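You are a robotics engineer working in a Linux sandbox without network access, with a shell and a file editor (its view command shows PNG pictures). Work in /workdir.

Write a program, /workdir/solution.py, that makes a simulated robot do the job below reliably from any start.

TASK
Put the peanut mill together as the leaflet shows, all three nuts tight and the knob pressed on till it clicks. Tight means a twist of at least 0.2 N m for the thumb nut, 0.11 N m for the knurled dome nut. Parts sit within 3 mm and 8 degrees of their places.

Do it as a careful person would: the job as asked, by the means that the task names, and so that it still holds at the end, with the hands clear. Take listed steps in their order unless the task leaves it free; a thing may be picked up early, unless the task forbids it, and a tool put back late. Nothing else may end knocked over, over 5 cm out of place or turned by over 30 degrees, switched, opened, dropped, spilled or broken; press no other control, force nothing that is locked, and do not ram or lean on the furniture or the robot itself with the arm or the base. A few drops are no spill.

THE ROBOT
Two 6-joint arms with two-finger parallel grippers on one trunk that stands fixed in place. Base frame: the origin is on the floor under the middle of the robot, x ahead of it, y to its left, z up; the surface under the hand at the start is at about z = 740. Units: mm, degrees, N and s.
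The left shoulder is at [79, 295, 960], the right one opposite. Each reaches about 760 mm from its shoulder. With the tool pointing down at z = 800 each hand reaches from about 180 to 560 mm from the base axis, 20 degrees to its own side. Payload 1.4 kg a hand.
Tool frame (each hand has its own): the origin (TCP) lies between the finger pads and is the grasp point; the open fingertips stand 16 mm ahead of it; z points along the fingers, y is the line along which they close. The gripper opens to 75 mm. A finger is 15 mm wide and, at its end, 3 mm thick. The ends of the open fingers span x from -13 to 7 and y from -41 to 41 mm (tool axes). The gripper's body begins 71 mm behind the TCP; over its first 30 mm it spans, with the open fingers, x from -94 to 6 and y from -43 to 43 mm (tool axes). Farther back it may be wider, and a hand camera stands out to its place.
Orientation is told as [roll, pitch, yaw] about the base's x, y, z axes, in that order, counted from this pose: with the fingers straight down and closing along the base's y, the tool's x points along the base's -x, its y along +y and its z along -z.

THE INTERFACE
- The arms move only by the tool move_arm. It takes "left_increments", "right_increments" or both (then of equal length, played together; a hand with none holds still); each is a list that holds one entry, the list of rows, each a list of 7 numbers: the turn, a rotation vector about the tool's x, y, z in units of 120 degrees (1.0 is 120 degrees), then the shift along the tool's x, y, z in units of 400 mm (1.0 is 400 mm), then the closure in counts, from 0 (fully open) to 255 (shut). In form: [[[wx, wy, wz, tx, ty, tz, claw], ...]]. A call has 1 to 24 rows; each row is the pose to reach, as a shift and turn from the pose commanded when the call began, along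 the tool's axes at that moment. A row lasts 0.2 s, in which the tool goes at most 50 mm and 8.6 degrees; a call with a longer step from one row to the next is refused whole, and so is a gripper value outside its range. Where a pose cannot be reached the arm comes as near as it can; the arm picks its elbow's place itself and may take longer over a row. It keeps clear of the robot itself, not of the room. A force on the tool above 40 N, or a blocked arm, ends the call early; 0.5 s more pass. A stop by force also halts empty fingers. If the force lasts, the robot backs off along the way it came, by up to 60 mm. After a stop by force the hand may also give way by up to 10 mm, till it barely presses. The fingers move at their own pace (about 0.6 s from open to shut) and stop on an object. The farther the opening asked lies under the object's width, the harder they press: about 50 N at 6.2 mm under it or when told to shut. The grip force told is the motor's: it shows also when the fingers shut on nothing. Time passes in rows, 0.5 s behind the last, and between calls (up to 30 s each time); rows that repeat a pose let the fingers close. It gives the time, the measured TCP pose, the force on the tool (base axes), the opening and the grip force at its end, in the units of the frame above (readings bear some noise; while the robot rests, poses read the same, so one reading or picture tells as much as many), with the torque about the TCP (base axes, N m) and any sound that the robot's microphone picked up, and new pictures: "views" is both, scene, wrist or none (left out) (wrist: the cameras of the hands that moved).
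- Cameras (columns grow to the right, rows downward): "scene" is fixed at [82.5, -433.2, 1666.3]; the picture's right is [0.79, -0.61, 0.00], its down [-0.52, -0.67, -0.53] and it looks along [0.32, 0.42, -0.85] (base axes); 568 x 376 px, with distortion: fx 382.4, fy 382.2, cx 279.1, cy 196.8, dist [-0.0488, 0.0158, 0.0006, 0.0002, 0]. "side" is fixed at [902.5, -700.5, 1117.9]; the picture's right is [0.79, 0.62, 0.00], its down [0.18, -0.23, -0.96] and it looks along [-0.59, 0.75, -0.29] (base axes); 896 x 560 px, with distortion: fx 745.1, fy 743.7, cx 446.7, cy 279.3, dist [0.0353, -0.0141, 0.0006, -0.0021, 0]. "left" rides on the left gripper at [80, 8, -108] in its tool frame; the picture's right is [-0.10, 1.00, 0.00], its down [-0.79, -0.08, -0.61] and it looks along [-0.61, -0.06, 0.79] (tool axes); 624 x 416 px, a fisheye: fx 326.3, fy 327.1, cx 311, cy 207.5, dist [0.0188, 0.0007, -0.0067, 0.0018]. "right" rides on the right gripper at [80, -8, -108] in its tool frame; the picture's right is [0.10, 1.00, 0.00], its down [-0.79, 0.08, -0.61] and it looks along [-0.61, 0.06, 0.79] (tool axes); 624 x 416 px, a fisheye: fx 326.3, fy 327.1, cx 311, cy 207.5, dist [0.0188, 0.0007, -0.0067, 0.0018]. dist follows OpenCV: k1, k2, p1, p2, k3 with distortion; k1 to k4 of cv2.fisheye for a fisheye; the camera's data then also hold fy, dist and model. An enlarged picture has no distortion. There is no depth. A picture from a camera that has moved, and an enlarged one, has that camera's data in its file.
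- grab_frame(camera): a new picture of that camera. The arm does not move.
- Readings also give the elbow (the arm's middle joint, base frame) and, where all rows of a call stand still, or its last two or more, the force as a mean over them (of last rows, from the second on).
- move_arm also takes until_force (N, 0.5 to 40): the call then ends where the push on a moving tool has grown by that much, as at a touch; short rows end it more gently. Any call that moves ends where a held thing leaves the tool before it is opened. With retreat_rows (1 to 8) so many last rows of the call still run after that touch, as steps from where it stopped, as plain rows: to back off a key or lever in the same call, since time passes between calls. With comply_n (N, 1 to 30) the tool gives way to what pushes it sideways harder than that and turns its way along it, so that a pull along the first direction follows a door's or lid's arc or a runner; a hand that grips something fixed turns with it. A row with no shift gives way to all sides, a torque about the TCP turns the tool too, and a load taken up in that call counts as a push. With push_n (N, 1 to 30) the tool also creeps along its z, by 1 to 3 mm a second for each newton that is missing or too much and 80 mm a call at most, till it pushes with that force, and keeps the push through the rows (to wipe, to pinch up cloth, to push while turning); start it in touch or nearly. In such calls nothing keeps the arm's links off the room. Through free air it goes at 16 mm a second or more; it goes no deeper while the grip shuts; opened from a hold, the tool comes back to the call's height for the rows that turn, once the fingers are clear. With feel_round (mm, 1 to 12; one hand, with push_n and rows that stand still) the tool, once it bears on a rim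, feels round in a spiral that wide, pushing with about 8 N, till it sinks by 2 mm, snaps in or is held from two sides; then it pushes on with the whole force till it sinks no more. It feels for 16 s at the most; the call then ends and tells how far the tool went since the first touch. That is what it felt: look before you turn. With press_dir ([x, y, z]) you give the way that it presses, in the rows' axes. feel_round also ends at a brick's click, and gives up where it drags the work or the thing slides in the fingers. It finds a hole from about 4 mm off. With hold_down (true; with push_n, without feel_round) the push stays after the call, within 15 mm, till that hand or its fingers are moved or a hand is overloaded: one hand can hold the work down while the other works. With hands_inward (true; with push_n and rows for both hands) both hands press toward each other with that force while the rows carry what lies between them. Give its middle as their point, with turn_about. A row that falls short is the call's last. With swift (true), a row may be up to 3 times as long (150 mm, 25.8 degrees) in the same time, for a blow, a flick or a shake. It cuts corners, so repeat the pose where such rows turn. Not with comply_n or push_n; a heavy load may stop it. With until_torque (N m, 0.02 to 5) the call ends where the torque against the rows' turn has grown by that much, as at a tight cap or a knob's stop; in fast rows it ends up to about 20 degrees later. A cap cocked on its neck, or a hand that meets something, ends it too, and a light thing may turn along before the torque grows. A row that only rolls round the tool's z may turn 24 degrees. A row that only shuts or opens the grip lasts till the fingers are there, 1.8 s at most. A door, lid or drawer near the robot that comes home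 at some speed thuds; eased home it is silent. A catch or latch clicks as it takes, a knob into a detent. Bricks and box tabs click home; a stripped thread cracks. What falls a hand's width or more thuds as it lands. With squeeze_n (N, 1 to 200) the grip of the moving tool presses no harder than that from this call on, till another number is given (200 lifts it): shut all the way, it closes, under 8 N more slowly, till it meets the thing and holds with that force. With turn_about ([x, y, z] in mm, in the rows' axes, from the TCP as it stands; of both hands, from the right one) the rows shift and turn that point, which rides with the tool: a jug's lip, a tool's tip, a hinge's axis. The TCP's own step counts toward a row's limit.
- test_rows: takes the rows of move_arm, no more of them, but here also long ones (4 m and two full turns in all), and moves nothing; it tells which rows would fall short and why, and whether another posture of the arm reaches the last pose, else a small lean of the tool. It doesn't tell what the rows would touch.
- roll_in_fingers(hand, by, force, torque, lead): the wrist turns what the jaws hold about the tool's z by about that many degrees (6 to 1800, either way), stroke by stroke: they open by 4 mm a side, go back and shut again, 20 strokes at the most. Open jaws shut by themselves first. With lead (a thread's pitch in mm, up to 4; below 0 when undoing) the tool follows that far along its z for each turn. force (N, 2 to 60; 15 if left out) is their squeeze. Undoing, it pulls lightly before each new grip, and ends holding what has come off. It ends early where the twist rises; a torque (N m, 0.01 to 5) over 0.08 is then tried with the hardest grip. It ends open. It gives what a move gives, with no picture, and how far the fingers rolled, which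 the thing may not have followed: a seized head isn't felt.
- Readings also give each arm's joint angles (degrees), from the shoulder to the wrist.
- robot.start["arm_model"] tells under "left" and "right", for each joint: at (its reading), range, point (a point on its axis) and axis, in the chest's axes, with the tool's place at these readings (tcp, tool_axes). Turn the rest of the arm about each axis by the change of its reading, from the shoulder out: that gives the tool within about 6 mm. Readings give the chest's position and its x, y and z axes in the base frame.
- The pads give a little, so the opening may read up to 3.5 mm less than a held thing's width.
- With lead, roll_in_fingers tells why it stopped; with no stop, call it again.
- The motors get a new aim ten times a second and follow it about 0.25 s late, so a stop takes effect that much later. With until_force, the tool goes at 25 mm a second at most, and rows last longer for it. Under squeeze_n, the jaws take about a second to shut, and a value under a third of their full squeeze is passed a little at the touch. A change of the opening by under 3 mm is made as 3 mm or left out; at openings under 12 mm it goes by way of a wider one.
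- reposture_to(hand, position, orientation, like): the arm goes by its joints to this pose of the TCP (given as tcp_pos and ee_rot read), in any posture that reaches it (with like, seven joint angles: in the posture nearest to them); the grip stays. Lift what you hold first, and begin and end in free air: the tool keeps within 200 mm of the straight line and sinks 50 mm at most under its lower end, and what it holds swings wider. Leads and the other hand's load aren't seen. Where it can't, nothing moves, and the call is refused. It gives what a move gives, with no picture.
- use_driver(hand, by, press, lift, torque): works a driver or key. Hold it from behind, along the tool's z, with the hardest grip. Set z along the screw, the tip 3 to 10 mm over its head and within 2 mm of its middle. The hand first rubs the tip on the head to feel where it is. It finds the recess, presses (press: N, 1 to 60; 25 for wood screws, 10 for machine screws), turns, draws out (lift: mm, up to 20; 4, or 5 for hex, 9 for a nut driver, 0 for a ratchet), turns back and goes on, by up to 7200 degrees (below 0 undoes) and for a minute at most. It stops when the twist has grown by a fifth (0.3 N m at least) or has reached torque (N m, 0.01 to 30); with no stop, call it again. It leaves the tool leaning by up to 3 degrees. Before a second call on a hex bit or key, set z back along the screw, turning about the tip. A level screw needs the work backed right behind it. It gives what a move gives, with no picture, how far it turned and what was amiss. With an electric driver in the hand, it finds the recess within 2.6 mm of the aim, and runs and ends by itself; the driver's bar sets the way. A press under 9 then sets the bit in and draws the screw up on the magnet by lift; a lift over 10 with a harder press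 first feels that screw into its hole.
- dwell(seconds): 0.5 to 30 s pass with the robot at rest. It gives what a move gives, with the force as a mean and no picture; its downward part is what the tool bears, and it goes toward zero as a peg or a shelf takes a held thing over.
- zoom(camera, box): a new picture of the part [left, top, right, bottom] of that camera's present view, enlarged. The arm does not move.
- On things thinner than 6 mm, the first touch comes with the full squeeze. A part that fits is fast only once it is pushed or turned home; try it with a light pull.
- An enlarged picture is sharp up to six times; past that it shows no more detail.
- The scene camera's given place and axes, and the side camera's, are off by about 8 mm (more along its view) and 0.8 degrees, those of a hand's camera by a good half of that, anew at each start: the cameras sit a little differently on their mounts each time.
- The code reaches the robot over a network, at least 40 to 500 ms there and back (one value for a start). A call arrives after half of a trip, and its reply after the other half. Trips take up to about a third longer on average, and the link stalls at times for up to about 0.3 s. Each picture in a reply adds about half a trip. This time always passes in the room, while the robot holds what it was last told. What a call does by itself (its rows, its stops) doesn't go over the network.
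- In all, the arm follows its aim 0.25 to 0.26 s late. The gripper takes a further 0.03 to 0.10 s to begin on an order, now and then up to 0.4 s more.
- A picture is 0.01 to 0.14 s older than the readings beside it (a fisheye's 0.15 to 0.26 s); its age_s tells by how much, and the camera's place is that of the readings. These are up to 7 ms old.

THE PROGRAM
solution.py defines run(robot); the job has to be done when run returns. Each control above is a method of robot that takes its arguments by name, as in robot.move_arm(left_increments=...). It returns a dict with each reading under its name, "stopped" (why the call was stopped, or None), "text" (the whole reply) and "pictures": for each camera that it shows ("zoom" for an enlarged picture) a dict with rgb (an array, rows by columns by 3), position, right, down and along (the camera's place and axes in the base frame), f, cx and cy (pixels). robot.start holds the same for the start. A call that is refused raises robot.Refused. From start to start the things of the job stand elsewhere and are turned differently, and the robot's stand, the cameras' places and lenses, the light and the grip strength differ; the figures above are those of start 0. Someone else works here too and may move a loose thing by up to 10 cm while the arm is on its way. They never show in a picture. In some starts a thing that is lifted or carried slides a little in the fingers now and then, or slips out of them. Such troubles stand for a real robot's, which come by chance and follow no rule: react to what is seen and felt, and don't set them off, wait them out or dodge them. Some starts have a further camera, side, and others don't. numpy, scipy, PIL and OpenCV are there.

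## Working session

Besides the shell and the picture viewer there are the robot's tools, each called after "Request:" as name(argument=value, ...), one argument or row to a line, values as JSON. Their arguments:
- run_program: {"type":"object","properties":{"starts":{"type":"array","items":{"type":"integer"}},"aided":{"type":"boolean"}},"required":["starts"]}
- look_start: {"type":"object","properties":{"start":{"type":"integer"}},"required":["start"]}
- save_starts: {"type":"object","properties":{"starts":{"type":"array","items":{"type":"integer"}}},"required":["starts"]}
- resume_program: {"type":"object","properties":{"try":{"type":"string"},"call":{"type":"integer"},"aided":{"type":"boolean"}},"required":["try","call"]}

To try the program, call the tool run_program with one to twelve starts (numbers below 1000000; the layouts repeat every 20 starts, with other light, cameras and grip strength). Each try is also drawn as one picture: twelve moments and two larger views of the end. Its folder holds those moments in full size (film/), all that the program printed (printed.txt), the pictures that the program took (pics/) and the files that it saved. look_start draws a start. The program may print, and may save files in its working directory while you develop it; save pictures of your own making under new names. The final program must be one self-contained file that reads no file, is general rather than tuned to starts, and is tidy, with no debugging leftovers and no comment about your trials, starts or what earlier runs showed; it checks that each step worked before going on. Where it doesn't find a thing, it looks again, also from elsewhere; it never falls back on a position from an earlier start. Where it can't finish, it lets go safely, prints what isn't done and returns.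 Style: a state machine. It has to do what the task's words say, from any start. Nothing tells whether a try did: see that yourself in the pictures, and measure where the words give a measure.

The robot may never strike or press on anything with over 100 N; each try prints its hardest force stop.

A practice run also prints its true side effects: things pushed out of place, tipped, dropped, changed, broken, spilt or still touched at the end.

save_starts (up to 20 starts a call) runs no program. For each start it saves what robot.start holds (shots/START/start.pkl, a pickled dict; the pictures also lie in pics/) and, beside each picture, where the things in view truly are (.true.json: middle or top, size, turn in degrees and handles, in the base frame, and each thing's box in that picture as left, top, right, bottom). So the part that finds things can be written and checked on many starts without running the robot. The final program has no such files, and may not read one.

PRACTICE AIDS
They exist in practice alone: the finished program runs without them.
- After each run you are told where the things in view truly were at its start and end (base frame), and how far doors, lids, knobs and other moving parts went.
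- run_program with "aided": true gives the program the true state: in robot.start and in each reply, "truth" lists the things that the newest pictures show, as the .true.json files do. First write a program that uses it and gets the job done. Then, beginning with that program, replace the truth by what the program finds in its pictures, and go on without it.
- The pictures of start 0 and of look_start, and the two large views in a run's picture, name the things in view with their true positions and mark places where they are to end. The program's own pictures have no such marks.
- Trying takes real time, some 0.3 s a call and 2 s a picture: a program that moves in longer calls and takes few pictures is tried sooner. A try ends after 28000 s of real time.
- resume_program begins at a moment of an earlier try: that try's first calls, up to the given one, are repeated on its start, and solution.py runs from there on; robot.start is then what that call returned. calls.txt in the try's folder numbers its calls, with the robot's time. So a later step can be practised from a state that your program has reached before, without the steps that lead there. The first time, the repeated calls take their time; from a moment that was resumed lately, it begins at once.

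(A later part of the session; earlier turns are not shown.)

```bash
cd /workdir/dev/src; cat f_scene.py g_look.py h_plan.py
```

```text
# ----------------------------------------------------------------------------
# What is known of the room, and ways through it.
# ----------------------------------------------------------------------------

TABLE = 740.0
CHEST = Shape([Slab(-100, 125, 720, 1, 700, 905), Slab(0, 115, 110, 1, 900, 1010, 300), Slab(0, 115, 110, 1, 900, 1010, -300)], pitch=30)


class Thing:
    def __init__(self, name, kind):
        self.name, self.kind, self.shape = name, kind, SHAPES[kind]
        self.T, self.fitted = None, False

    @property
    def middle(self):
        return apply(self.T, self.shape.middle)


def carried(T, balls):
    return np.c_[apply(T, balls[:, :3]), balls[:, 3]]


def arm_balls(arm, T):
    """Balls that cover the forearm and the wrist when the tool is at a pose."""
    elbow, wrist, _ = arm.links(arm.solve(T))
    centres = np.vstack([np.linspace(elbow, wrist[:3, 3], 5), apply(wrist, [(0, 0, WRIST), (-60, 0, WRIST)])])
    return np.c_[centres, np.full(len(centres), 44.0)]


def room(balls, bodies, enough=40.0):
    """The smallest gap between balls and (shape, pose) pairs or the table, up to `enough`."""
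    least = min(enough, (balls[:, 2] - balls[:, 3]).min() - TABLE)
    for shape, T in bodies:
        local = apply(inv(T), balls[:, :3])
        near = np.maximum(shape.low - local, local - shape.high).max(1) - balls[:, 3] < least + 4
        if near.any():
            least = min(least, (shape.distance(local[near]) - balls[near, 3]).min())
    return least


class Balls:
    """Balls as an obstacle."""

    def __init__(self, balls):
        self.balls = balls
        self.low, self.high = (balls[:, :3] - balls[:, 3:]).min(0), (balls[:, :3] + balls[:, 3:]).max(0)

    def distance(self, P):
        return (cdist(P, self.balls[:, :3]) - self.balls[:, 3]).min(1)


def arm_body(arm, T, opening=FULL_OPENING):
    """An arm as an obstacle for the other one."""
    hand = gripper_balls(round(opening))
    hand = np.vstack([hand[:-13:9], hand[-13:]]) + [0, 0, 0, 12]
    return Balls(np.vstack([carried(T, hand), arm_balls(arm, T) + [0, 0, 0, 12]])), np.eye(4)


class Scene:
    def __init__(self, robot):
        self.robot = robot
        self.arms = [Arm(robot, "left"), Arm(robot, "right")]
        self.things = {}
        self.furniture = [(CHEST, np.eye(4))]

    def other(self, arm):
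        return self.arms[arm is self.arms[0]]

    @property
    def stand(self):
        return self.things["stand"]

    def bodies(self, *left_out):
        return [(t.shape, t.T) for t in self.things.values() if t.T is not None and t not in left_out]

    def obstacles(self, arm, *left_out):
        other = self.other(arm)
        load = [(other.held.shape, other.T @ other.grip)] if other.held and other.held not in left_out else []
        return self.bodies(*left_out) + self.furniture + [arm_body(other, other.T, other.opening)] + load

    def clearance(self, arm, T, obstacles, opening=None):
        """The gap round an arm, with what it holds, at a pose."""
        balls = [carried(T, gripper_balls(round(opening or arm.opening))), arm_balls(arm, T)]
        if arm.held:
            balls.append(carried(T @ arm.grip, arm.held.shape.balls))
        return room(np.vstack(balls), obstacles)

    def raised(self, arm, T, height):
        """A posture over a pose, drawn back as far as the arm's reach demands."""
        T = shifted(T, UP * max(height - T[2, 3], 0))
        back = -unit((T[:3, 3] - arm.shoulder) * [1, 1, 0])
        return next((arm.joints_for(shifted(T, back * d)) for d in (0, 15, -15, 30, -30, 60, -60, 100, 150)
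                     if arm.slack(shifted(T, back * d)) > 0), None)

    def passable(self, arm, route, obstacles, ends, margin):
        """Whether a route keeps the margin, which may shrink toward the gaps that its two ends have."""
        for here, there in zip(route, route[1:]):
            distance, angle = gap(arm.pose_at(here), arm.pose_at(there))
            count = int(max(distance / 16, angle / (6 * DEG))) + 1
            for k in sorted(range(1, count + 1), key=lambda k: k * 0.618 % 1):
                T = arm.pose_at(here + (there - here) * k / count)
                needed = min([margin] + [least - 1.5 + 0.12 * gap(T, end)[0] for end, least in ends])
                if self.clearance(arm, T, obstacles) < needed:
                    return False
        return True

    def route(self, arm, goal):
        obstacles = self.obstacles(arm)
        ends = [(T, self.clearance(arm, T, obstacles)) for T in (arm.T, goal)]
        lowest = min(arm.T[2, 3], goal[2, 3])
        detours = [[], [arm.joints_for(rest_pose(arm))]]
        for margin, detour, height in product((20, 9), detours, [0, *np.arange(lowest + 40, 1090, 40)]):
            vias = [self.raised(arm, T, height) for T in (arm.T, goal)]
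            if any(q is None for q in vias):
                continue
            route = [arm.q, vias[0], *detour, vias[1], arm.joints_for(goal)]
            route = [q for q, after in zip(route, route[1:]) if norm(q - after) > 0.01] + route[-1:]
            if self.passable(arm, route, obstacles, ends, margin):
                return route[1:] or route
        raise Trouble(f"no free way for the {arm.name} arm")

    def travel(self, arm, goal):
        arm.bias = np.eye(4)
        if not arm.held:
            arm.trim = np.zeros(6)
        if gap(arm.T, goal)[0] > 6 or gap(arm.T, goal)[1] > 2 * DEG:
            arm.sweep(self.route(arm, goal), 28.0 if arm.held else 42.0)


def rest_pose(arm):
    return pose(tool_axes(0, 20 * DEG), [340, 370 * arm.side, 980])
# ----------------------------------------------------------------------------
# Looking with the hand cameras, and calibrating them and the arms.
# ----------------------------------------------------------------------------

PLAY = 0.15 * DEG, 0.9  # how far a calibrated tool may be from where it is reckoned


def view_pose(arm, target, distance, zenith, yaw, aside=20 * DEG):
    """The tool pose whose camera sees a target `aside` from the direction of the fingers."""
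    R = tool_axes(yaw, zenith - aside)
    return pose(R, target - distance * tool_axes(yaw, zenith)[:, 2] - R @ arm.mount[:3, 3])


def snap(scene, arm, centre=None, radius=0.0, frame=None):
    """A hand camera's view: all of it, or a ball in it enlarged."""
    if centre is None:
        picture = scene.robot.grab_frame(camera=arm.name)["pictures"][arm.name]
    else:
        local = apply(inv(arm.T @ arm.mount), centre)
        size = np.array(arm.lens["rgb"].shape[1::-1])
        half = np.clip(arm.lens["f"] * np.arctan(radius / norm(local)), size[0] / 12, size[1] / 2 - 1)
        middle = np.clip(lens_pixels(arm.lens, local), half, size - half)
        box = np.r_[middle - half, middle + half].round().astype(int).tolist()
        picture = scene.robot.zoom(camera=arm.name, box=box)["pictures"]["zoom"]
    arm.read = camera_pose(picture) @ inv(arm.told_mount)
    view = View(picture, frame or Frame(arm.T, *PLAY), arm.mount)
    other = scene.other(arm)
    view.hands = [(gripper_shape(round(arm.opening)), view.frame), (gripper_shape(round(other.opening)), Frame(other.T))]
    return view


def fit(views, placed, reaches, others=()):
    """Fits (shape, frame) pairs to pictures, looking ever less far for their edges. Returns the last matches."""
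    for reach in reaches:
        bodies = [(shape, frame.T) for shape, frame in placed] + list(others)
        outlines = [(view, frame, *view.outline(shape, frame.T, bodies)) for view in views for shape, frame in placed]
        matches = [Match(*outline, reach) for outline in outlines if len(outline[2]) > 7]
        if matches:
            adjust(matches, reach * np.array([0.4, 0.3, 0.22, 0.16]))
    return matches


def agreement(matches, frame=None):
    """The share of a frame's edge points that the pictures confirm, from 0 to 1."""
    trust = [m.residuals(0.3)[3] for m in matches if frame in (None, m.frame)]
    return float(np.concatenate(trust).mean() / 0.87) if trust else 0.0


def calibrate_camera(scene, arm):
    """Finds the camera's place on the gripper from the edges of the fingers."""
    tool, camera = Frame(np.eye(4)), Frame(arm.told_mount, 0.3 * DEG, 8.0)
    tips = lens_pixels(arm.lens, apply(inv(arm.told_mount), [0, 0, 0]))
    box = np.r_[tips - [150, 85], tips + [150, 85]].round().astype(int).tolist()
    shots = []
    for opening in (20, 48, FULL_OPENING):
        arm.jaws(opening)
        picture = scene.robot.zoom(camera=arm.name, box=box)["pictures"]["zoom"]
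        shots.append((View(picture, camera), *finger_edges(arm.opening)))
    patches = [Patch(view, np.zeros(3), 125, 0.7) for view, _, _ in shots]
    across = shift_grid((12, 12, 0), 0.6) @ camera.T[:3, :3].T
    depths = np.outer(np.arange(-24, 25, 2), camera.T[:3, 2])
    scores = np.array([sum(patch.scores(points + depth, tangents, across) for patch, (_, points, tangents) in zip(patches, shots))
                       for depth in depths])
    row, column = np.unravel_index(scores.argmax(), scores.shape)
    camera.T = shifted(camera.T, -depths[row] - across[column])
    for reach in (3, 2, 1.2, 0.8):
        matches = [Match(view, tool, points, tangents, reach, weight=3) for view, points, tangents in shots]
        adjust(matches, reach * np.array([0.4, 0.3, 0.2]))
    if agreement(matches) < 0.7:
        raise Trouble(f"the {arm.name} camera does not show its fingers clearly")
    arm.mount = camera.T


class Sighting:
    """Where one camera saw the stand, and how surely."""

    def __init__(self, arm, view, stand):
        view.frame = Frame(view.frame.T)
        start = search([view], stand.shape, [stand.T], (45, 45, 0), 2.5)[0][1]
        frame = Frame(start, 4 * DEG, 12.0, pivot=apply(start, [0, 0, 20]))
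        matches = fit([view], [(stand.shape, frame)], (10, 6, 3, 1.5))
        self.arm, self.q, self.seen = arm, arm.q, inv(view.frame.T) @ frame.T
        self.agreement = agreement(matches)
        spread = 4 * np.linalg.inv(information(matches, frame.T[:3, 3]) + 1e-6 * np.eye(6))
        self.weights = np.linalg.cholesky(np.linalg.inv(spread + np.diag(np.repeat([0.08 * DEG, 0.5], 3) ** 2))).T

    def stand_pose(self, errors=None):
        return self.arm.pose_at(self.q, errors) @ self.seen


def calibrate_arms(arms, sightings):
    """Sets the arms' errors so that all sightings show one stand, flat on the table. Returns its pose."""
    first = sightings[0].stand_pose()

    def unpack(x):
        stand = pose(rz(heading(first[:, 0]) + x[0] * DEG), [first[0, 3] + x[1], first[1, 3] + x[2], TABLE])
        return stand, {arm: arm.prior + ERROR_SIGMA * part for arm, part in zip(arms, x[3:].reshape(2, -1))}

    def misses(x):
        stand, errors = unpack(x)
        seen = [s.stand_pose(errors[s.arm]) for s in sightings]
        return np.concatenate([x[3:]] + [s.weights @ np.r_[rotvec(T[:3, :3] @ stand[:3, :3].T), (T - stand)[:3, 3]]
                                         for s, T in zip(sightings, seen)])

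    result = least_squares(misses, np.zeros(3 + 2 * len(ERROR_SIGMA)), max_nfev=8)
    stand, errors = unpack(least_squares(misses, result.x, loss="soft_l1", f_scale=2.0, max_nfev=8).x)
    for arm in arms:
        arm.errors = errors[arm]
    return stand
# ----------------------------------------------------------------------------
# Where the parts go, and how to hold them.
# ----------------------------------------------------------------------------


@dataclass
class Seat:
    """A part's place on its base. The lifts are heights over that place."""

    base: str
    z: float
    entry: float  # the lift at which a close fit begins
    rest: float = 0.0  # the lift at which the hand lets go
    clear: float = 0.0  # the lift that clears the shaft, if that is more than the entry
    x: float = 0.0
    keyed: bool = False  # whether it has to line up with the stand

    @property
    def hover(self):
        return max(self.entry, self.clear) + 14


SEATS = {
    "cup": Seat("stand", 10, 3.7),
    "deck": Seat("stand", 68, 48, keyed=True),
    "ring": Seat("deck", 10, 10, rest=1.5),
    "shaft": Seat("deck", 0, 20, clear=30),
    "auger": Seat("shaft", 30, 91),
    "seal": Seat("ring", 10, 10, rest=12, clear=101),
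    "hopper": Seat("stand", 92, 24, clear=97, keyed=True),
    "left nut": Seat("stand", 97, 19, rest=9.6, x=POST_X),
    "right nut": Seat("stand", 97, 19, rest=9.6, x=-POST_X),
    "lid": Seat("shaft", 68, 53),
    "spacer": Seat("shaft", 92, 29, rest=3),
    "crank": Seat("shaft", 97, 24),
    "dome": Seat("shaft", 109, 12, rest=6),
    "knob": Seat("crank", 5, 17.6, rest=4, x=68.3),
}


@dataclass
class Hold:
    """The fingers meet a part at `height` on its axis, with the point `pad` (tool x and z)."""

    width: float
    height: float
    pad: tuple
    squeeze: float = 200.0
    inside: bool = False
    shut: float = 0.0

    def tool(self, spin, tilt):
        """The tool's pose in the part's frame."""
        R = tool_axes(spin, tilt)
        return pose(R, UP * self.height - R @ [self.pad[0], 0, self.pad[1]])

    def opening(self, spare):
        return self.width - spare if self.inside else min(self.width + spare, FULL_OPENING)


HOLDS = {
    "post": Hold(16.4, 46, (-2, 3)),
    "cup": Hold(52, 38, (-2, 3), squeeze=20),
    "deck": Hold(34, 17.8, (2, 12), inside=True, shut=60),
    "ring": Hold(40, 16.5, (1.5, 11)),
    "shaft": Hold(8, 80, (-2, 3)),
    "auger": Hold(20.4, 16, (0, 9)),
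    "seal": Hold(54.3, 2, (4, 12.5), shut=35),
    "hopper": Hold(60.2, 40, (-2, 3)),
    "nut": Hold(27, 10.5, (1, 10.5)),
    "lid": Hold(22, 19.5, (1, 10.5)),
    "spacer": Hold(20, 3, (3.5, 12.5)),
    "crank": Hold(21.8, 9, (1.5, 11)),
    "dome": Hold(24.4, 8.5, (1.5, 11.5)),
    "knob": Hold(27.3, 25, (0, 7)),
}


def seat_pose(scene, thing, lift=0.0, spin=0.0):
    """A part's pose over its seat: upright, and in line with the spot where the fit begins."""
    seat = SEATS[thing.name]
    mouth = apply(scene.things[seat.base].T, [seat.x, 0, seat.z + seat.entry])
    return pose(rz(heading(scene.stand.T[:, 0]) + spin), mouth + UP * (lift - seat.entry))


def backed(T, distance, hold=None):
    """A tool pose, drawn back from what it holds."""
    return shifted(T, distance * (0.6 * UP if hold and hold.inside else -T[:3, 2]))


def comfort(arm, *poses):
    """From 0 at the joints' limits to 1 well inside them; below 0 out of reach."""
    return min(min(arm.slack(T) for T in poses) / (35 * DEG), 1.0)


@dataclass
class Grasp:
    score: float
    arm: Arm
    tool: np.ndarray  # in the part's frame
    opening: float
    spin: float = 0.0  # of the part on its seat
    rest: float = 0.0


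def pick_room(scene, arm, thing, T, tool):
    """The best opening with which to reach round a part at pose T, and the gap that is left."""
    hold, goal = HOLDS[thing.kind], T @ tool
    if not hold.inside:
        fingers = carried(tool, gripper_balls(round(hold.width + 3)))
        if (thing.shape.distance(fingers[:, :3]) - fingers[:, 3]).min() < 0.3:
            return -9.0, 0.0
    obstacles = scene.obstacles(arm, thing)

    def least(spare):
        gaps = [scene.clearance(arm, backed(goal, d, hold), obstacles, hold.opening(spare)) - d / 15 for d in (0, 12, 25, 45)]
        return min(*gaps, scene.clearance(arm, goal, obstacles, hold.width), spare / 4)

    return max((round(least(spare), 1), hold.opening(spare)) for spare in (16, 10, 6))


def place_options(scene, arm, thing, tool):
    """The best way to bring a part that is held so to its seat: (score, spin, lift at which to let go)."""
    seat, hold = SEATS[thing.name], HOLDS[thing.kind]
    obstacles = scene.bodies(thing) + scene.furniture
    options = []
    for spin in np.arange(0, 360, 180 if seat.keyed else 15) * DEG:
        top, bottom = (seat_pose(scene, thing, lift, spin) @ tool for lift in (seat.hover + 10, seat.rest))
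        if (ease := comfort(arm, top)) > 0.15 and (ease := min(ease, comfort(arm, bottom, backed(bottom, 45, hold)))) > 0.15:
            options.append((4 * ease - abs(arm.joints_for(top)[5]), spin, bottom))
    for score, spin, bottom in sorted(options, key=lambda option: -option[0])[:5]:
        for drop in np.arange(0, max(seat.entry - seat.rest - 45, 1), 8):
            if scene.clearance(arm, shifted(bottom, UP * (drop + 3)), obstacles, hold.opening(10)) > 1.5 + 5 * (drop > 0):
                return score - drop / 10, spin, seat.rest + drop
    return None


def pick_options(scene, thing, T):
    """All ways to take a part at pose T, best first."""
    hold, options = HOLDS[thing.kind], []
    tilts = (30, 35, 40, 45) if hold.inside else (20, 30, 35, 40, 45, 50, 60, 75, 90, 105, 120, 135, 150, 0, -20, -40, -60, -75, -90, -120)
    for arm, tilt, spin in product(scene.arms, tilts, range(0, 360, 15)):
        tool = hold.tool(spin * DEG, tilt * DEG)
        goal = T @ tool
        if goal[2, 2] < -0.3 and (ease := comfort(arm, goal)) > 0:
            ease = min(ease, comfort(arm, backed(goal, 45, hold), shifted(goal, 30 * UP)))
            if ease > 0:
                options.append((3 * ease - abs(tilt - 35) / 25 - 0.5 * abs(arm.joints_for(goal)[5]), arm, tool))
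    for score, arm, tool in sorted(options, key=lambda option: -option[0]):
        least, opening = pick_room(scene, arm, thing, T, tool)
        if least > 0.4:
            yield Grasp(score + least, arm, tool, opening)


def plan_grasp(scene, thing):
    """The best grasp that takes a part from where it lies to its seat, or None."""
    plans = []
    for grasp in pick_options(scene, thing, thing.T):
        if option := place_options(scene, grasp.arm, thing, grasp.tool):
            grasp.score, grasp.spin, grasp.rest = grasp.score + option[0], *option[1:]
            plans.append(grasp)
            if len(plans) == 30:
                break
    return max(plans, key=lambda grasp: grasp.score, default=None)
```

```bash
cd /workdir/dev; cat src/j_work.py x_common.py x_seq.py mock.py lay.py lib.py build.py
```

```text
# ----------------------------------------------------------------------------
# Handling the parts.
# ----------------------------------------------------------------------------


def look_from(scene, arm, target, yaw, zenith=68 * DEG, distance=270.0, margin=30.0):
    """Brings a camera as near as it can get to the given line of sight on a target."""
    obstacles, options = scene.obstacles(arm), []
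    for turn, dip, farther in product(range(-60, 61, 15), (0, -10, 10, -20, -32), (0, -30, 30, 60, 100, 160)):
        T = view_pose(arm, target, distance + farther, zenith + dip * DEG, yaw + turn * DEG)
        options.append(((turn / 25) ** 2 + (dip / 15) ** 2 + (farther / 50) ** 2, T))
    for _, T in sorted(options, key=lambda option: option[0]):
        if arm.slack(T) > 5 * DEG and scene.clearance(arm, T, obstacles, FULL_OPENING) > margin:
            scene.travel(arm, T)
            if arm.opening < FULL_OPENING - 3:
                arm.jaws(FULL_OPENING)
            return
    raise Trouble(f"the {arm.name} camera finds no place to look from")


def held_shape(arm):
    hold = HOLDS[arm.held.kind]
    return Squashed(arm.held.shape, arm.opening / hold.width) if arm.held.kind == "seal" else arm.held.shape


class Gauge:
    """One look at the mill, and at what the first of the arms holds, that updates all their poses."""

    def __init__(self, scene, arms, centre, radius, reach=3.0):
        self.scene, self.arm = scene, arms[0]
        self.views = [snap(scene, arm, centre, radius) for arm in arms]
        self.tools = [view.frame.T.copy() for view in self.views]
        self.mill = [t for t in scene.things.values() if t.fitted]
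        fits = [self.fit(self.arm.grip, reach)]
        if self.arm.held and fits[0][0] < 0.75:
            fits.append(self.fit(self.sought_grip(), reach))
        _, self.frames, self.matches, tool = max(fits, key=lambda result: result[0])
        self.agreement = {thing: agreement(self.matches, frame) for thing, frame in self.frames.items()}
        self.arm.bias = tool @ inv(self.arm.T) @ self.arm.bias
        for thing in self.mill:
            thing.T = self.frames[thing].T
        if self.arm.held:
            self.arm.grip = inv(tool) @ self.frames[self.arm.held].T

    def fit(self, grip, reach):
        loose = reach / 3
        for view, T in zip(self.views, self.tools):
            view.frame.__init__(T, PLAY[0] * loose, PLAY[1] * loose)
        stand = Frame(self.scene.stand.T, np.array([0, 0, 0.3]) * DEG * loose, np.array([1, 1, 0]) * loose)
        frames = {t: Frame(t.T, 0.3 * DEG, 0.4, stand) for t in self.mill} | {self.scene.stand: stand}
        placed = [(thing.shape, frame) for thing, frame in frames.items()]
        if held := self.arm.held:
            frames[held] = Frame(self.tools[0] @ grip, 2 * DEG, 1.5, self.views[0].frame, apply(self.tools[0], 10 * UP))
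            placed.append((held_shape(self.arm), frames[held]))
        matches = fit(self.views, placed, [r for r in (9, 6, 3, 1.8, 1) if r <= reach], self.scene.bodies(*self.mill))
        return agreement(matches, frames.get(held)), frames, matches, self.views[0].frame.T

    def sought_grip(self):
        """How the part lies in the fingers if it has slid."""
        tool = self.views[0].frame.T
        poses = [tool @ about(10 * UP, ry(a * DEG)) @ self.arm.grip for a in range(-18, 19, 6)]
        return inv(tool) @ search(self.views, held_shape(self.arm), poses, 8, 0.8)[0][1]


def close_look(scene, arm, thing):
    """Measures a loose part from near by. Returns how far it is from where it was thought to be."""
    view = snap(scene, arm, thing.middle, thing.shape.radius + 14)
    others = scene.bodies(thing)
    start = search([view], thing.shape, [thing.T], (9, 9, 0), 0.6 * thing.shape.pitch, others)[0][1]
    flat = abs(thing.T[2, 2]) > 0.999
    frame = Frame(start, np.array([0.4, 0.4, 3] if flat else [4, 4, 4]) * DEG, [5, 5, 0.4 if flat else 2], pivot=thing.middle)
    matches = fit([view], [(thing.shape, frame)], (3, 1.8, 1), others)
    if agreement(matches) < 0.55:
        thing.T = None
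        raise Trouble(f"the {thing.name} is not where it was")
    before, thing.T = thing.T, frame.T
    arm.bias = view.frame.T @ inv(arm.T) @ arm.bias
    return gap(before, thing.T)


def pick(scene, thing, grasp):
    arm, hold = grasp.arm, HOLDS[thing.kind]
    arm.jaws(grasp.opening if hold.inside else max(grasp.opening, 45))
    scene.travel(arm, backed(thing.T @ grasp.tool, 45, hold))
    close_look(scene, arm, thing)
    if arm.opening > grasp.opening + 3:
        arm.jaws(grasp.opening)
    goal = thing.T @ grasp.tool
    arm.settle(backed(goal, 22, hold), 1.2, 2.0, 1.5 * DEG, tries=3)
    arm.settle(goal, 0.8, 1.0, 1.5 * DEG, step=8, tries=4)
    arm.jaws(hold.shut, hold.squeeze)
    if thing.kind != "seal" and not -4.5 < arm.opening - hold.width < 3:
        raise Trouble(f"the fingers did not close on the {thing.name}")
    arm.held, arm.grip, thing.T, thing.fitted = thing, inv(arm.T) @ thing.T, None, False
    arm.grip[1, 3] -= apply(arm.grip, UP * hold.height)[1]
    arm.line(shifted(goal, 32 * UP), 7)
    arm.make_up(arm.miss(shifted(goal, 32 * UP)))


def hover(scene, grasp):
    """Carries the held part to over its seat, and brings the other camera to watch from the side."""
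    arm, thing, seat = grasp.arm, grasp.arm.held, SEATS[grasp.arm.held.name]
    scene.travel(arm, seat_pose(scene, thing, seat.hover + 6, grasp.spin) @ inv(arm.grip))
    mouth = seat_pose(scene, thing, seat.entry)[:3, 3]
    look_from(scene, scene.other(arm), mouth, arm.side * 55 * DEG)
    if thing.kind == "seal":
        arm.grip = arm.grip @ pose(rz(heading(arm.grip[1]) - np.pi / 2))
    Gauge(scene, [arm, scene.other(arm)], mouth, 115, reach=9)


class Insertion:
    """Brings the held part down onto its seat."""

    def __init__(self, scene, grasp):
        self.scene, self.arm, self.thing = scene, grasp.arm, grasp.arm.held
        self.seat, self.rest = SEATS[self.thing.name], grasp.rest
        own = heading(upright(self.arm.T @ self.arm.grip)[:, 0]) - heading(scene.stand.T[:, 0])
        self.spin = grasp.spin if self.seat.keyed else own

    def goal(self, lift, turn=0.0):
        return seat_pose(self.scene, self.thing, lift, self.spin + turn) @ inv(self.arm.grip)

    @property
    def lift(self):
        return (self.arm.T @ self.arm.grip - seat_pose(self.scene, self.thing))[2, 3]

    def look(self):
        centre = (self.arm.T @ self.arm.grip)[:3, 3]
        gauge = Gauge(self.scene, [self.arm, self.scene.other(self.arm)], centre, min(self.thing.shape.radius + 25, 105))
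        if gauge.agreement[self.thing] < 0.4:
            raise Trouble(f"the {self.thing.name} does not show in the fingers")

    def align(self, lift):
        angle = (0.3 if self.seat.keyed else 0.7) * DEG
        for _ in range(3):
            self.arm.settle(self.goal(lift), 0.5, 1.5, angle, step=10, tries=4)
            self.look()
            miss = self.arm.miss(self.goal(lift))
            if norm(miss[3:5]) < 1.2 and norm(miss[:3]) < 2 * angle:
                return

    def lower(self, free):
        """Goes down till the part is at rest or held back. Over the lift `free`, nothing guides it."""
        aim = self.lift
        while self.lift > self.rest + 0.7 and self.lift - aim < 5:
            aim -= 3 if self.lift > free - 3 else np.clip(self.lift - self.rest, 3, 9)
            self.arm.line(self.goal(aim), 3)
            if self.lift > free + 0.5:
                self.arm.make_up(self.arm.miss(self.goal(aim)), height=False)

    def wiggle(self, radius):
        goal = self.goal(self.lift - 5)
        circle = [shifted(goal, rz(a)[:, 0] * radius * min(a / 4, 1)) for a in np.arange(1, 13) * np.pi / 3]
        self.arm.follow(circle + [goal] * 2)

    def twist(self):
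        """Turns to and fro till the flats meet."""
        lift = self.lift
        for there in (36, -36):
            turns = np.linspace(0, there * DEG, 8)
            self.arm.follow([self.goal(lift - 5, turn) for turn in [*turns, *turns[::-1]]])
            if self.lift < lift - 2:
                return

    def run(self):
        free = self.seat.entry
        if self.seat.clear:
            self.arm.settle(self.goal(self.seat.hover), 1.5, 4, 2 * DEG)
        for attempt in range(6):
            self.align(free + 3.5)
            self.lower(free)
            while self.lift > self.rest + 2:
                free = self.lift
                if self.thing.kind == "crank" and free < self.seat.entry - 5:
                    self.twist()
                elif attempt or free < self.seat.entry - 5:
                    self.wiggle(2.5)
                if self.lift > free - 1.5:
                    break
                self.lower(free)
            else:
                return
        raise Trouble(f"the {self.thing.name} does not go onto its seat")


def let_go(scene, arm, spare=12):
    thing, hold = arm.held, HOLDS[arm.held.kind]
    arm.relax()
    thing.T = arm.T @ arm.grip
    arm.held = arm.grip = None
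    arm.jaws(hold.opening(spare))


def withdraw(arm, hold):
    arm.line(backed(arm.T, 45, hold), 12)


def seated(scene, arm, thing, lift=0.0):
    """Whether the cameras show a part on its seat."""
    thing.T = pose(upright(thing.T)[:3, :3], seat_pose(scene, thing, lift)[:3, 3])
    thing.fitted = True
    gauge = Gauge(scene, [arm, scene.other(arm)], thing.middle, thing.shape.radius + 25)
    off = norm((thing.T - seat_pose(scene, thing, lift))[:3, 3])
    thing.fitted = gauge.agreement[thing] > 0.5 and off < 2.2 and angle_between(thing.T[:3, 2], UP) < 4 * DEG
    return thing.fitted


def drag_post(scene, arm, post, pivot, goal):
    """Slides the stand by one post, in an arc about the other."""
    hold, obstacles = HOLDS["post"], scene.obstacles(arm)
    swing, reach = wrap(heading(goal - pivot) - heading(post - pivot)), norm(goal - pivot) / norm(post - pivot)
    shifts = [pivot + rz(swing * t) @ (post - pivot) * (1 + (reach - 1) * t) - post for t in eased(norm(goal - post) / 8)]
    options = []
    for yaw, tilt in product(range(-90, 91, 15), (35, 45, 55)):
        T = shifted(hold.tool(yaw * DEG, tilt * DEG), post)
        ease = comfort(arm, T, backed(T, 60), shifted(T, shifts[-1]))
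        if ease > 0 and min(scene.clearance(arm, backed(T, d), obstacles, 42) for d in (0, 20, 40, 60)) > 6:
            options.append((4 * ease - abs(arm.joints_for(T)[5]) - tilt / 50, T))
    if not options:
        return False
    T = max(options, key=lambda option: option[0])[1]
    arm.jaws(42)
    scene.travel(arm, backed(T, 60))
    arm.settle(T, 2, 4, 2 * DEG)
    arm.jaws(0)
    arm.follow([shifted(T, shift) for shift in shifts])
    end, lead = shifted(T, shifts[-1]), np.zeros(3)
    while norm(miss := arm.miss(end)[3:] * [1, 1, 0]) > 8 and norm(lead) < 35:
        lead += unit(miss) * min(0.8 * norm(miss), 20)
        arm.line(shifted(end, lead), 6)
    arm.relax()
    arm.jaws(42)
    arm.line(backed(arm.T, 70))
    return True
import os,pickle,time,sys,traceback
cv2.setNumThreads(1); MOCK=globals().get('MOCK')
np.set_printoptions(precision=2,suppress=True,linewidth=190,legacy='1.25')
START=int(os.getcwd().split('start')[-1].split('_')[0]) if 'start' in os.getcwd() else -1
NAMES={'mill stand':'stand','catch cup':'cup','mill deck':'deck','burr ring':'ring','burr shaft':'shaft','feed auger':'auger','seal ring':'seal','mill hopper':'hopper','hopper lid':'lid','crank spacer':'spacer','mill crank':'crank','thumb nut':'nut','knurled dome nut':'dome','crank knob':'knob','burr board':'board','crank board':'board'}
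class Tap:
    """wraps robot: counts calls, keeps truth"""
    def __init__(s,robot):
        global TAP; TAP=s
        s.r=robot; s.start=robot.start; s.Refused=robot.Refused; s.n=0; s.truth={}; s.time=0; s.log=open('calls.log','w'); s.out=open('notes.log','w'); s.data=[]; s.take(robot.start)
    def take(s,r):
        s.time=r.get('time_s',s.time)
        for t in r.get('truth') or []:
            n=NAMES.get(t['name'],t['name'])
            if n=='board': n='left board' if 'burr' in t['name'] else 'right board'
            if n=='nut': n='left nut' if t['centre'][1]>s.mid(r) else 'right nut'
            s.truth[n]=t
    def mid(s,r):
        for t in list(r['truth'])+list(s.truth.values()):
            if t['name']=='mill stand': return t['centre'][1]
        return 0
    def __getattr__(s,k):
        def f(**kw):
            r=getattr(s.r,k)(**kw); s.n+=1; s.take(r)
            extra=[l for l in r['text'].split('\n') if not l.startswith(('left_','right_','chest','time_s','left joints','right joints'))]
            h='left' if 'left_increments' in kw or kw.get('hand')=='left' else 'right'
            if k not in('zoom','grab_frame','test_rows'):
                who=[f.name for f in traceback.extract_stack()[:-1] if f.name not in('play','glide','logged','f')][-3:]
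                print(s.n,r.get('time_s'),h[0],'>'.join(who),*[len(b[0]) if 'incr' in a else f'{a}={b}' for a,b in kw.items()],r[h+'_tcp_pos'],r[h+'_ee_rot'],'F',r[h+'_contact_force'],'M',r[h+'_moment'],r[h+'_opening'],r[h+'_grasp_force'],r['stopped'] or '',' / '.join(extra),file=s.log,flush=True)
                if any(extra): note('TEXT',r['stopped'],extra)
            s.extra=extra
            return r
        return f
def note(*a):
    for f in(TAP.out,TAP.log): print('#',TAP.n,*a,file=f,flush=True)
def true_pose(t):
    sh=SHAPES[NAMES[t['name']]]; R=rz(t['yaw']*DEG); c=np.array(t['centre'])-R@sh.middle; c[2]=t['foot_top_z'][0]; return pose(R,c)
def brief(t): return f"{t['centre']} yaw {t['yaw']} tilt {t['tilt']} z {t['foot_top_z']}".replace('.0','') if t else ''
def overlay(name,matches):
    ims=[]
    for v in {id(m.view):m.view for m in matches}.values():
        im=(255*(v.rgb/255)**0.75).astype(np.uint8)
        for m in matches:
            if m.view is v:
                W,_,_,tr=m.residuals(0.3)
                for u,t in zip(v.project(W),tr): cv2.circle(im,(int(u[0]*16),int(u[1]*16)),12,(0,255,255) if t>0.4 else (255,0,255),-1,cv2.LINE_AA,4)
        ims.append(cv2.copyMakeBorder(im[::-1,::-1],0,max(0,624-im.shape[0]),0,0,0)[:624])
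    if ims: cv2.imwrite(name+'.jpg',np.hstack(ims)[...,::-1])
def after(owner,name):
    def deco(g):
        f=owner[name] if isinstance(owner,dict) else getattr(owner,name)
        def logged(*a,**k):
            r=f(*a,**k); g(r,*a,**k); return r
        owner.__setitem__(name,logged) if isinstance(owner,dict) else setattr(owner,name,logged)
    return deco
@after(Arm,'play')
def _(r,a,*x,**k): TAP.data.append((TAP.n,a.name,a.command,a.read,a.force,a.moment))
@after(globals(),'fit')
def _(r,*x,**k): TAP.matches=r
@after(globals(),'close_look')
def _(r,sc,a,t): overlay(f'{TAP.n:04d}_pre_{t.kind}',TAP.matches); note('close',t.name,round(agreement(TAP.matches),2),t.middle,brief(TAP.truth.get(t.name)))
@after(Gauge,'__init__')
def _(r,g,sc,arms,*x,**k):
    a=g.arm; overlay(f'{TAP.n:04d}_{a.held.kind if a.held else "look"}',g.matches); out=[]
    if a.held:
        T=a.T@a.grip; out=['rel',(T-seat_pose(sc,a.held))[:3,3],'lean',T[:2,2]/DEG,'yaw',round(wrap(heading(T[:,0])-heading(sc.stand.T[:,0]),np.pi)/DEG,1),brief(TAP.truth.get(a.held.name))]
    note('gauge',' '.join(f'{t.kind[:3]}{v:.2f}'.replace('0.','.') for t,v in g.agreement.items() if v),'bias',(a.T-inv(a.bias)@a.T)[:3,3].round(1),round(norm(rotvec(a.bias[:3,:3]))/DEG,1),*out)
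if MOCK:
    def adjust(*a): pass
    def agreement(m,f=None): return 0.9
    def search(views,shape,poses,*a): return [(1,poses[len(poses)//2])]
def setup(robot):
    R=Tap(robot); sc=Scene(R)
    def sync(names=None):
        for n,t in R.truth.items():
            if names is None or n in names: sc.things.setdefault(n,Thing(n,NAMES[t['name']])).T=true_pose(t)
        if sc.stand.T[1,0]<0: sc.stand.T=sc.stand.T@pose(rz(np.pi))
    sync(); sc.stand.fitted=True
    for a,(e,m) in zip(sc.arms,pickle.load(open(f'/workdir/dev/cal/{START}.pkl','rb'))):
        if MOCK: a.errors[:]=0
        else: a.errors,a.mount=e,m
    for a in sc.arms: sc.travel(a,rest_pose(a)); snap(sc,a)
    sync()
    return R,sc,sync
def move_stand(R,sc,sync):
    bl=np.array(R.truth['shaft']['centre'])+[-20,5,0]; C=np.array([max(bl[0]-90,430),bl[1]-300,740.]); goals=[C+[0,75,0],C-[0,75,0]]
    for it in range(4):
        P=[apply(sc.stand.T,[x,0,0]) for x in (75,-75)]; e=[norm(p-g) for p,g in zip(P,goals)]
        if max(e)<25: break
        k=int(np.argmin([p[0] for p in P])) if min(e)>25 and it==0 else int(np.argmax(e)); a=sc.arms[k]
        ok=drag_post(sc,a,P[k],P[1-k],goals[k])
        if MOCK: [t for t in R.r.things if t['kind']=='stand'][0]['T']=pose(rz(1.5),C)
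        snap(sc,a); sync(['stand']); note('drag',k,ok,brief(R.truth['stand']),C); sc.travel(a,rest_pose(a))
def step(R,sc,name):
    t=sc.things[name]; t0=time.process_time(); g=plan_grasp(sc,t); a=g.arm
    note('==',name,a.name,'score',round(g.score,1),'open',g.opening,'tilt',round(angle_between(g.tool[:3,2],-UP)/DEG),'q',(a.joints_for(t.T@g.tool)/DEG).round(),'rest',g.rest,'cpu',round(time.process_time()-t0,1))
    o=sc.other(a); sc.travel(o,rest_pose(o))
    pick(sc,t,g); hover(sc,g); I=Insertion(sc,g)
    try: I.run()
    except Trouble as e: note(e)
    I.look(); lift=I.lift; let_go(sc,a); withdraw(a,HOLDS[t.kind]); ok=seated(sc,a,t,lift if t.kind in('nut','dome','knob') else 0)
    print(name,R.n,R.time,'lift',round(lift,1),ok,brief(R.truth[name])); t.fitted=True
def save(R,sc):
    pickle.dump(dict(n=R.n,truth=R.truth,things={n:(t.kind,t.T,t.fitted) for n,t in sc.things.items()},arms=[{k:v for k,v in vars(a).items() if k!='robot'} for a in sc.arms]),open(f'state_{R.n}.pkl','wb'))
def run(robot):
  try:
    R,sc,sync=setup(robot); move_stand(R,sc,sync)
    for name in {9:'deck ring shaft auger seal hopper',6:'deck hopper left_nut right_nut',1:'deck ring shaft hopper lid spacer crank dome knob',15:'cup deck ring seal shaft auger'}[START].split():
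        step(R,sc,name.replace('_',' ')); save(R,sc)
  except Exception: print(''.join(traceback.format_exc().splitlines(True)[-7:]))
  pickle.dump(TAP.data,open('data.pkl','wb'))
"""crude stand-in robot: catches Python errors and planning failures before a real try. usage: mock.py START..."""
import sys,os,glob,json,pickle,runpy,time,traceback
import numpy as np,cv2
from scipy.spatial.transform import Rotation
sys.path.insert(0,'/workdir/dev'); import kin
COL=dict(stand=(170,45,35),hopper=(170,45,35),cup=(150,130,105),deck=(175,160,140),ring=(60,55,55),shaft=(120,105,95),auger=(215,195,160),seal=(40,65,125),nut=(170,120,20),lid=(225,210,180),spacer=(50,130,55),crank=(45,40,40),dome=(200,190,180),knob=(150,90,35),board=(205,160,100))
class Mock:
    class Refused(Exception): pass
    def __init__(s,G,n):
        s.G=G; S=pickle.load(open(f'/workdir/shots/{n}/start.pkl','rb')); s.t=0; s.T={h:kin.read_pose(S,h) for h in kin.SIDE}; s.cmd=dict(s.T); s.op={h:75. for h in s.T}; s.held={}
        s.lens={h:S['pictures'][h] for h in s.T}; s.M={h:kin.inv(s.T[h])@G['camera_pose'](s.lens[h]) for h in s.T}
        seen={(t['name'],tuple(t['centre'])):t for f in glob.glob(f'/workdir/shots/{n}/pics/*.true.json') for t in json.load(open(f))['things']}
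        s.things=[dict(t=t,kind=G['NAMES'][t['name']],T=G['true_pose'](t)) for t in seen.values()]
        f=f'/workdir/dev/poses/{n%20}.pkl'
        if os.path.exists(f): s.things=pickle.load(open(f,'rb'))
        for t in s.things: t['shape']=G['SHAPES'][t['kind']]
        s.start={**S,'truth':s.truth()}; s.pics=0
    def truth(s):
        A=s.G['apply']
        return [dict(t['t'],centre=A(t['T'],t['shape'].middle).round(1).tolist(),yaw=round(np.degrees(s.G['heading'](t['T'][:,0])),1),foot_top_z=[round(t['T'][2,3],1),0],T=t['T']) for t in s.things]
    def reply(s,**k):
        r=dict(stopped=None,time_s=round(s.t,1),text='',pictures={}); r.update(k)
        for h,T in s.T.items(): r.update({h+'_tcp_pos':T[:3,3].round(2).tolist(),h+'_ee_rot':Rotation.from_matrix(T[:3,:3]@kin.DOWN).as_euler('xyz',degrees=True).round(2).tolist(),h+'_opening':s.op[h],h+'_contact_force':(0.6*(T-s.cmd[h])[:3,3]).tolist(),h+'_moment':[0,0,0],h+'_grasp_force':30*(h in s.held)})
        return r
    def dwell(s,seconds): s.t+=seconds+.5; return s.reply()
    def move_arm(s,**k):
        G=s.G; n=0
        for h in s.T:
            if h+'_increments' not in k: continue
            rows=k[h+'_increments'][0]; P=s.cmd[h]; n=len(rows); assert 1<=n<=24
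            for r in rows:
                T=s.cmd[h]@kin.pose(kin.rot(np.radians(120)*np.array(r[:3])),400*np.array(r[3:6])); d,a=G['gap'](P,T); P=T; f=3 if k.get('swift') else 1
                if d>50*f or np.degrees(a)>8.6*f or not 0<=r[6]<=255: raise s.Refused(f'step {d} {np.degrees(a)} {r[6]}')
                q=kin.ik(h,T)
                if q is None or any(q<kin.Q_LO) or any(q>kin.Q_HI): print('MOCK unreachable',h,T[:3,3])
            z0=s.T[h][2,3]; s.cmd[h]=T; T=T.copy(); op=75*(1-rows[-1][6]/255)
            if h in s.held and (op<s.op[h]-.5 if s.held[h][0]['kind']=='deck' else op>s.op[h]+.5): del s.held[h]; s.op[h]=op
            for t in s.things:
                if t['kind']=='deck' and h not in s.held and s.op[h]<34<op and np.linalg.norm((T-t['T'])[:3,3])<35: s.held[h]=(t,kin.inv(T)@t['T']); s.op[h]=34
            if h in s.held:
                t,g=s.held[h]; oth=[(o['shape'],o['T']) for o in s.things if o is not t]
                if 'MOCK_FLOOR' in G:
                    T[2,3]+=max(0,G['MOCK_FLOOR'](s,t,T@g))
                t['T']=T@g
            else:
                if op<s.op[h]:
                    ys=np.arange(-s.op[h]/2,s.op[h]/2,.25); Pn=np.array([[(x,y,z) for y in ys] for x,z in((4,12.5),(1,10.5),(0,8),(-2,3))])
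                    for t in s.things:
                        ins=(t['shape'].distance(G['apply'](kin.inv(t['T'])@T,Pn))<0).any(0)
                        if ins.any() and np.ptp(ys[ins])>op and 'board' not in t['kind']:
                            op=op if t['kind']=='seal' else np.ptp(ys[ins]); g=kin.inv(T)@t['T']; g[1,3]-=(ys[ins][0]+ys[ins][-1])/2; s.held[h]=(t,g); break
                s.op[h]=op
            s.T[h]=T
        s.t+=0.8+0.2*n; return s.reply()
    def render(s,h,p):
        G=s.G; C=s.T[h]@s.M[h]; p=dict(p,position=C[:3,3],right=C[:3,0],down=C[:3,1],along=C[:3,2]); im=np.full(p['rgb'].shape,(160,110,60),np.uint8); B=kin.inv(C); polys=[]
        for t in s.things+[dict(shape=G['gripper_shape'](s.op[h]),T=s.T[h],kind='g')]:
            for b in t['shape'].bodies[:6]:
                E=b.creases(2)+(b.silhouettes(G['apply'](kin.inv(t['T']),C[:3,3]),1) if t['kind']!='g' else []); P=G['apply'](B@t['T'],G['join_edges'](E)[0])
                if P[:,2].min()>5: polys.append((P[:,2].mean()+(999 if 'board' in t['kind'] else 150 if t['kind']=='stand' else 0),G['lens_pixels'](p,P),COL.get(t['kind'].split()[-1],(30,28,26))))
        for _,u,c in sorted(polys,key=lambda a:-a[0]): cv2.fillConvexPoly(im,cv2.convexHull((np.clip(u,-9999,9999)*16).astype(np.int32)),c,cv2.LINE_AA,4)
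        p['rgb']=im; s.t+=0.6; s.pics+=1; return p
    def grab_frame(s,camera): return dict(pictures={camera:s.render(camera,s.lens[camera])},text='',truth=s.truth())
    def zoom(s,camera,box):
        L=s.lens[camera]; assert box[0]>=0 and box[1]>=0 and box[2]<=624 and box[3]<=416,box
        u=(np.array(box,float).reshape(2,2)-[L['cx'],L['cy']])/L['f']; r=np.linalg.norm(u,axis=1,keepdims=True); u=u*np.tan(r)/r; f=624/np.ptp(u,axis=0).max(); c=312-f*u.mean(0)
        return dict(pictures={'zoom':s.render(camera,dict(f=f,cx=c[0],cy=c[1],rgb=np.zeros((624,624,3))))},text='',truth=s.truth())
if __name__=='__main__':
  for n in map(int,sys.argv[1:]):
    d=f'/tmp/mock/start{n}'; os.makedirs(d,exist_ok=True); os.chdir(d); G={'MOCK':True,'__name__':'solution'}; exec(compile(open('/workdir/solution.py').read(),'solution.py','exec'),G); m=Mock(G,n); t0=time.time()
    try: G['run'](m)
    except Exception: print(''.join(traceback.format_exc().splitlines(True)[-7:]))
    print('mock',n,'sim',round(m.t),'pics',m.pics,'cpu',round(time.time()-t0))
import json,glob,numpy as np
NAMES={'mill stand':'stand','catch cup':'cup','mill deck':'deck','burr ring':'ring','burr shaft':'shaft','feed auger':'auger','seal ring':'seal','mill hopper':'hopper','hopper lid':'lid','crank spacer':'spacer','mill crank':'crank','thumb nut':'nut','knurled dome nut':'dome','crank knob':'knob','burr board':'board_l','crank board':'board_r'}
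def lay(n):
    seen={(t['name'],tuple(t['centre'])):t for f in glob.glob(f'/workdir/shots/{n}/pics/*.true.json') for t in json.load(open(f))['things']}
    D={}
    for t in seen.values():
        k=NAMES.get(t['name'],t['name'])
        if k=='nut': k='nut_l' if t['centre'][1]>max(u['centre'][1] for u in seen.values() if u['name']=='mill stand') else 'nut_r'
        D[k]=t
    return D
if __name__=='__main__':
  for n in range(20):
    D=lay(n); s=D['stand']; c=np.array(s['centre'][:2]); d=lambda k,sg:int(np.hypot(D[k]['centre'][0]-60,D[k]['centre'][1]-300*sg)) if k in D else -1
    print(n,'stand',c,int((s['yaw']+90)%180-90),'L',d('stand',1),'R',d('stand',-1),'| shaft',D['shaft']['centre'][:2] if 'shaft' in D else '','| far L',{k:d(k,1) for k in('cup','deck')},'R',{k:d(k,-1) for k in('hopper','dome','knob')})
import glob,sys,pickle,time,os
sys.path.insert(0,'/workdir/dev')
for _f in sorted(glob.glob('/workdir/dev/src/*.py')): exec(compile(open(_f).read(),_f,'exec'))
from mont import mont
import kin
np.set_printoptions(precision=2,suppress=True,linewidth=190)
NAMES={'mill stand':'stand','catch cup':'cup','mill deck':'deck','burr ring':'ring','burr shaft':'shaft','feed auger':'auger','seal ring':'seal','mill hopper':'hopper','hopper lid':'lid','crank spacer':'spacer','mill crank':'crank','thumb nut':'nut','knurled dome nut':'dome','crank knob':'knob','burr board':'board','crank board':'board'}
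def true_things(truth):
    out=[]
    for t in truth:
        n=NAMES.get(t['name'])
        if n in SHAPES and t['tilt']==0:
            R=rz(t['yaw']*DEG); c=np.array(t['centre'])-R@SHAPES[n].middle; c[2]=t['foot_top_z'][0]
            out.append((n,pose(R,c)))
    return out
def draw(view,items,scale=1,others=()):
    im=cv2.resize(view.rgb,None,fx=scale,fy=scale,interpolation=cv2.INTER_CUBIC) if scale!=1 else view.rgb.copy()
    for shape,T in items:
        P,_=view.outline(shape,T,others)
        for u in (view.project(apply(T,P))+0.5)*scale-0.5: cv2.circle(im,(int(u[0]*16),int(u[1]*16)),14,(0,255,255),-1,cv2.LINE_AA,4)
    return im
import glob,sys
parts=[open(f).read().strip('\n') for f in sorted(glob.glob('/workdir/dev/src/*.py'))]+[open('/workdir/dev/'+f).read() for f in sys.argv[1:]]
open('/workdir/solution.py','w').write('\n\n\n'.join(parts)+'\n')
compile(open('/workdir/solution.py').read(),'solution.py','exec')
```

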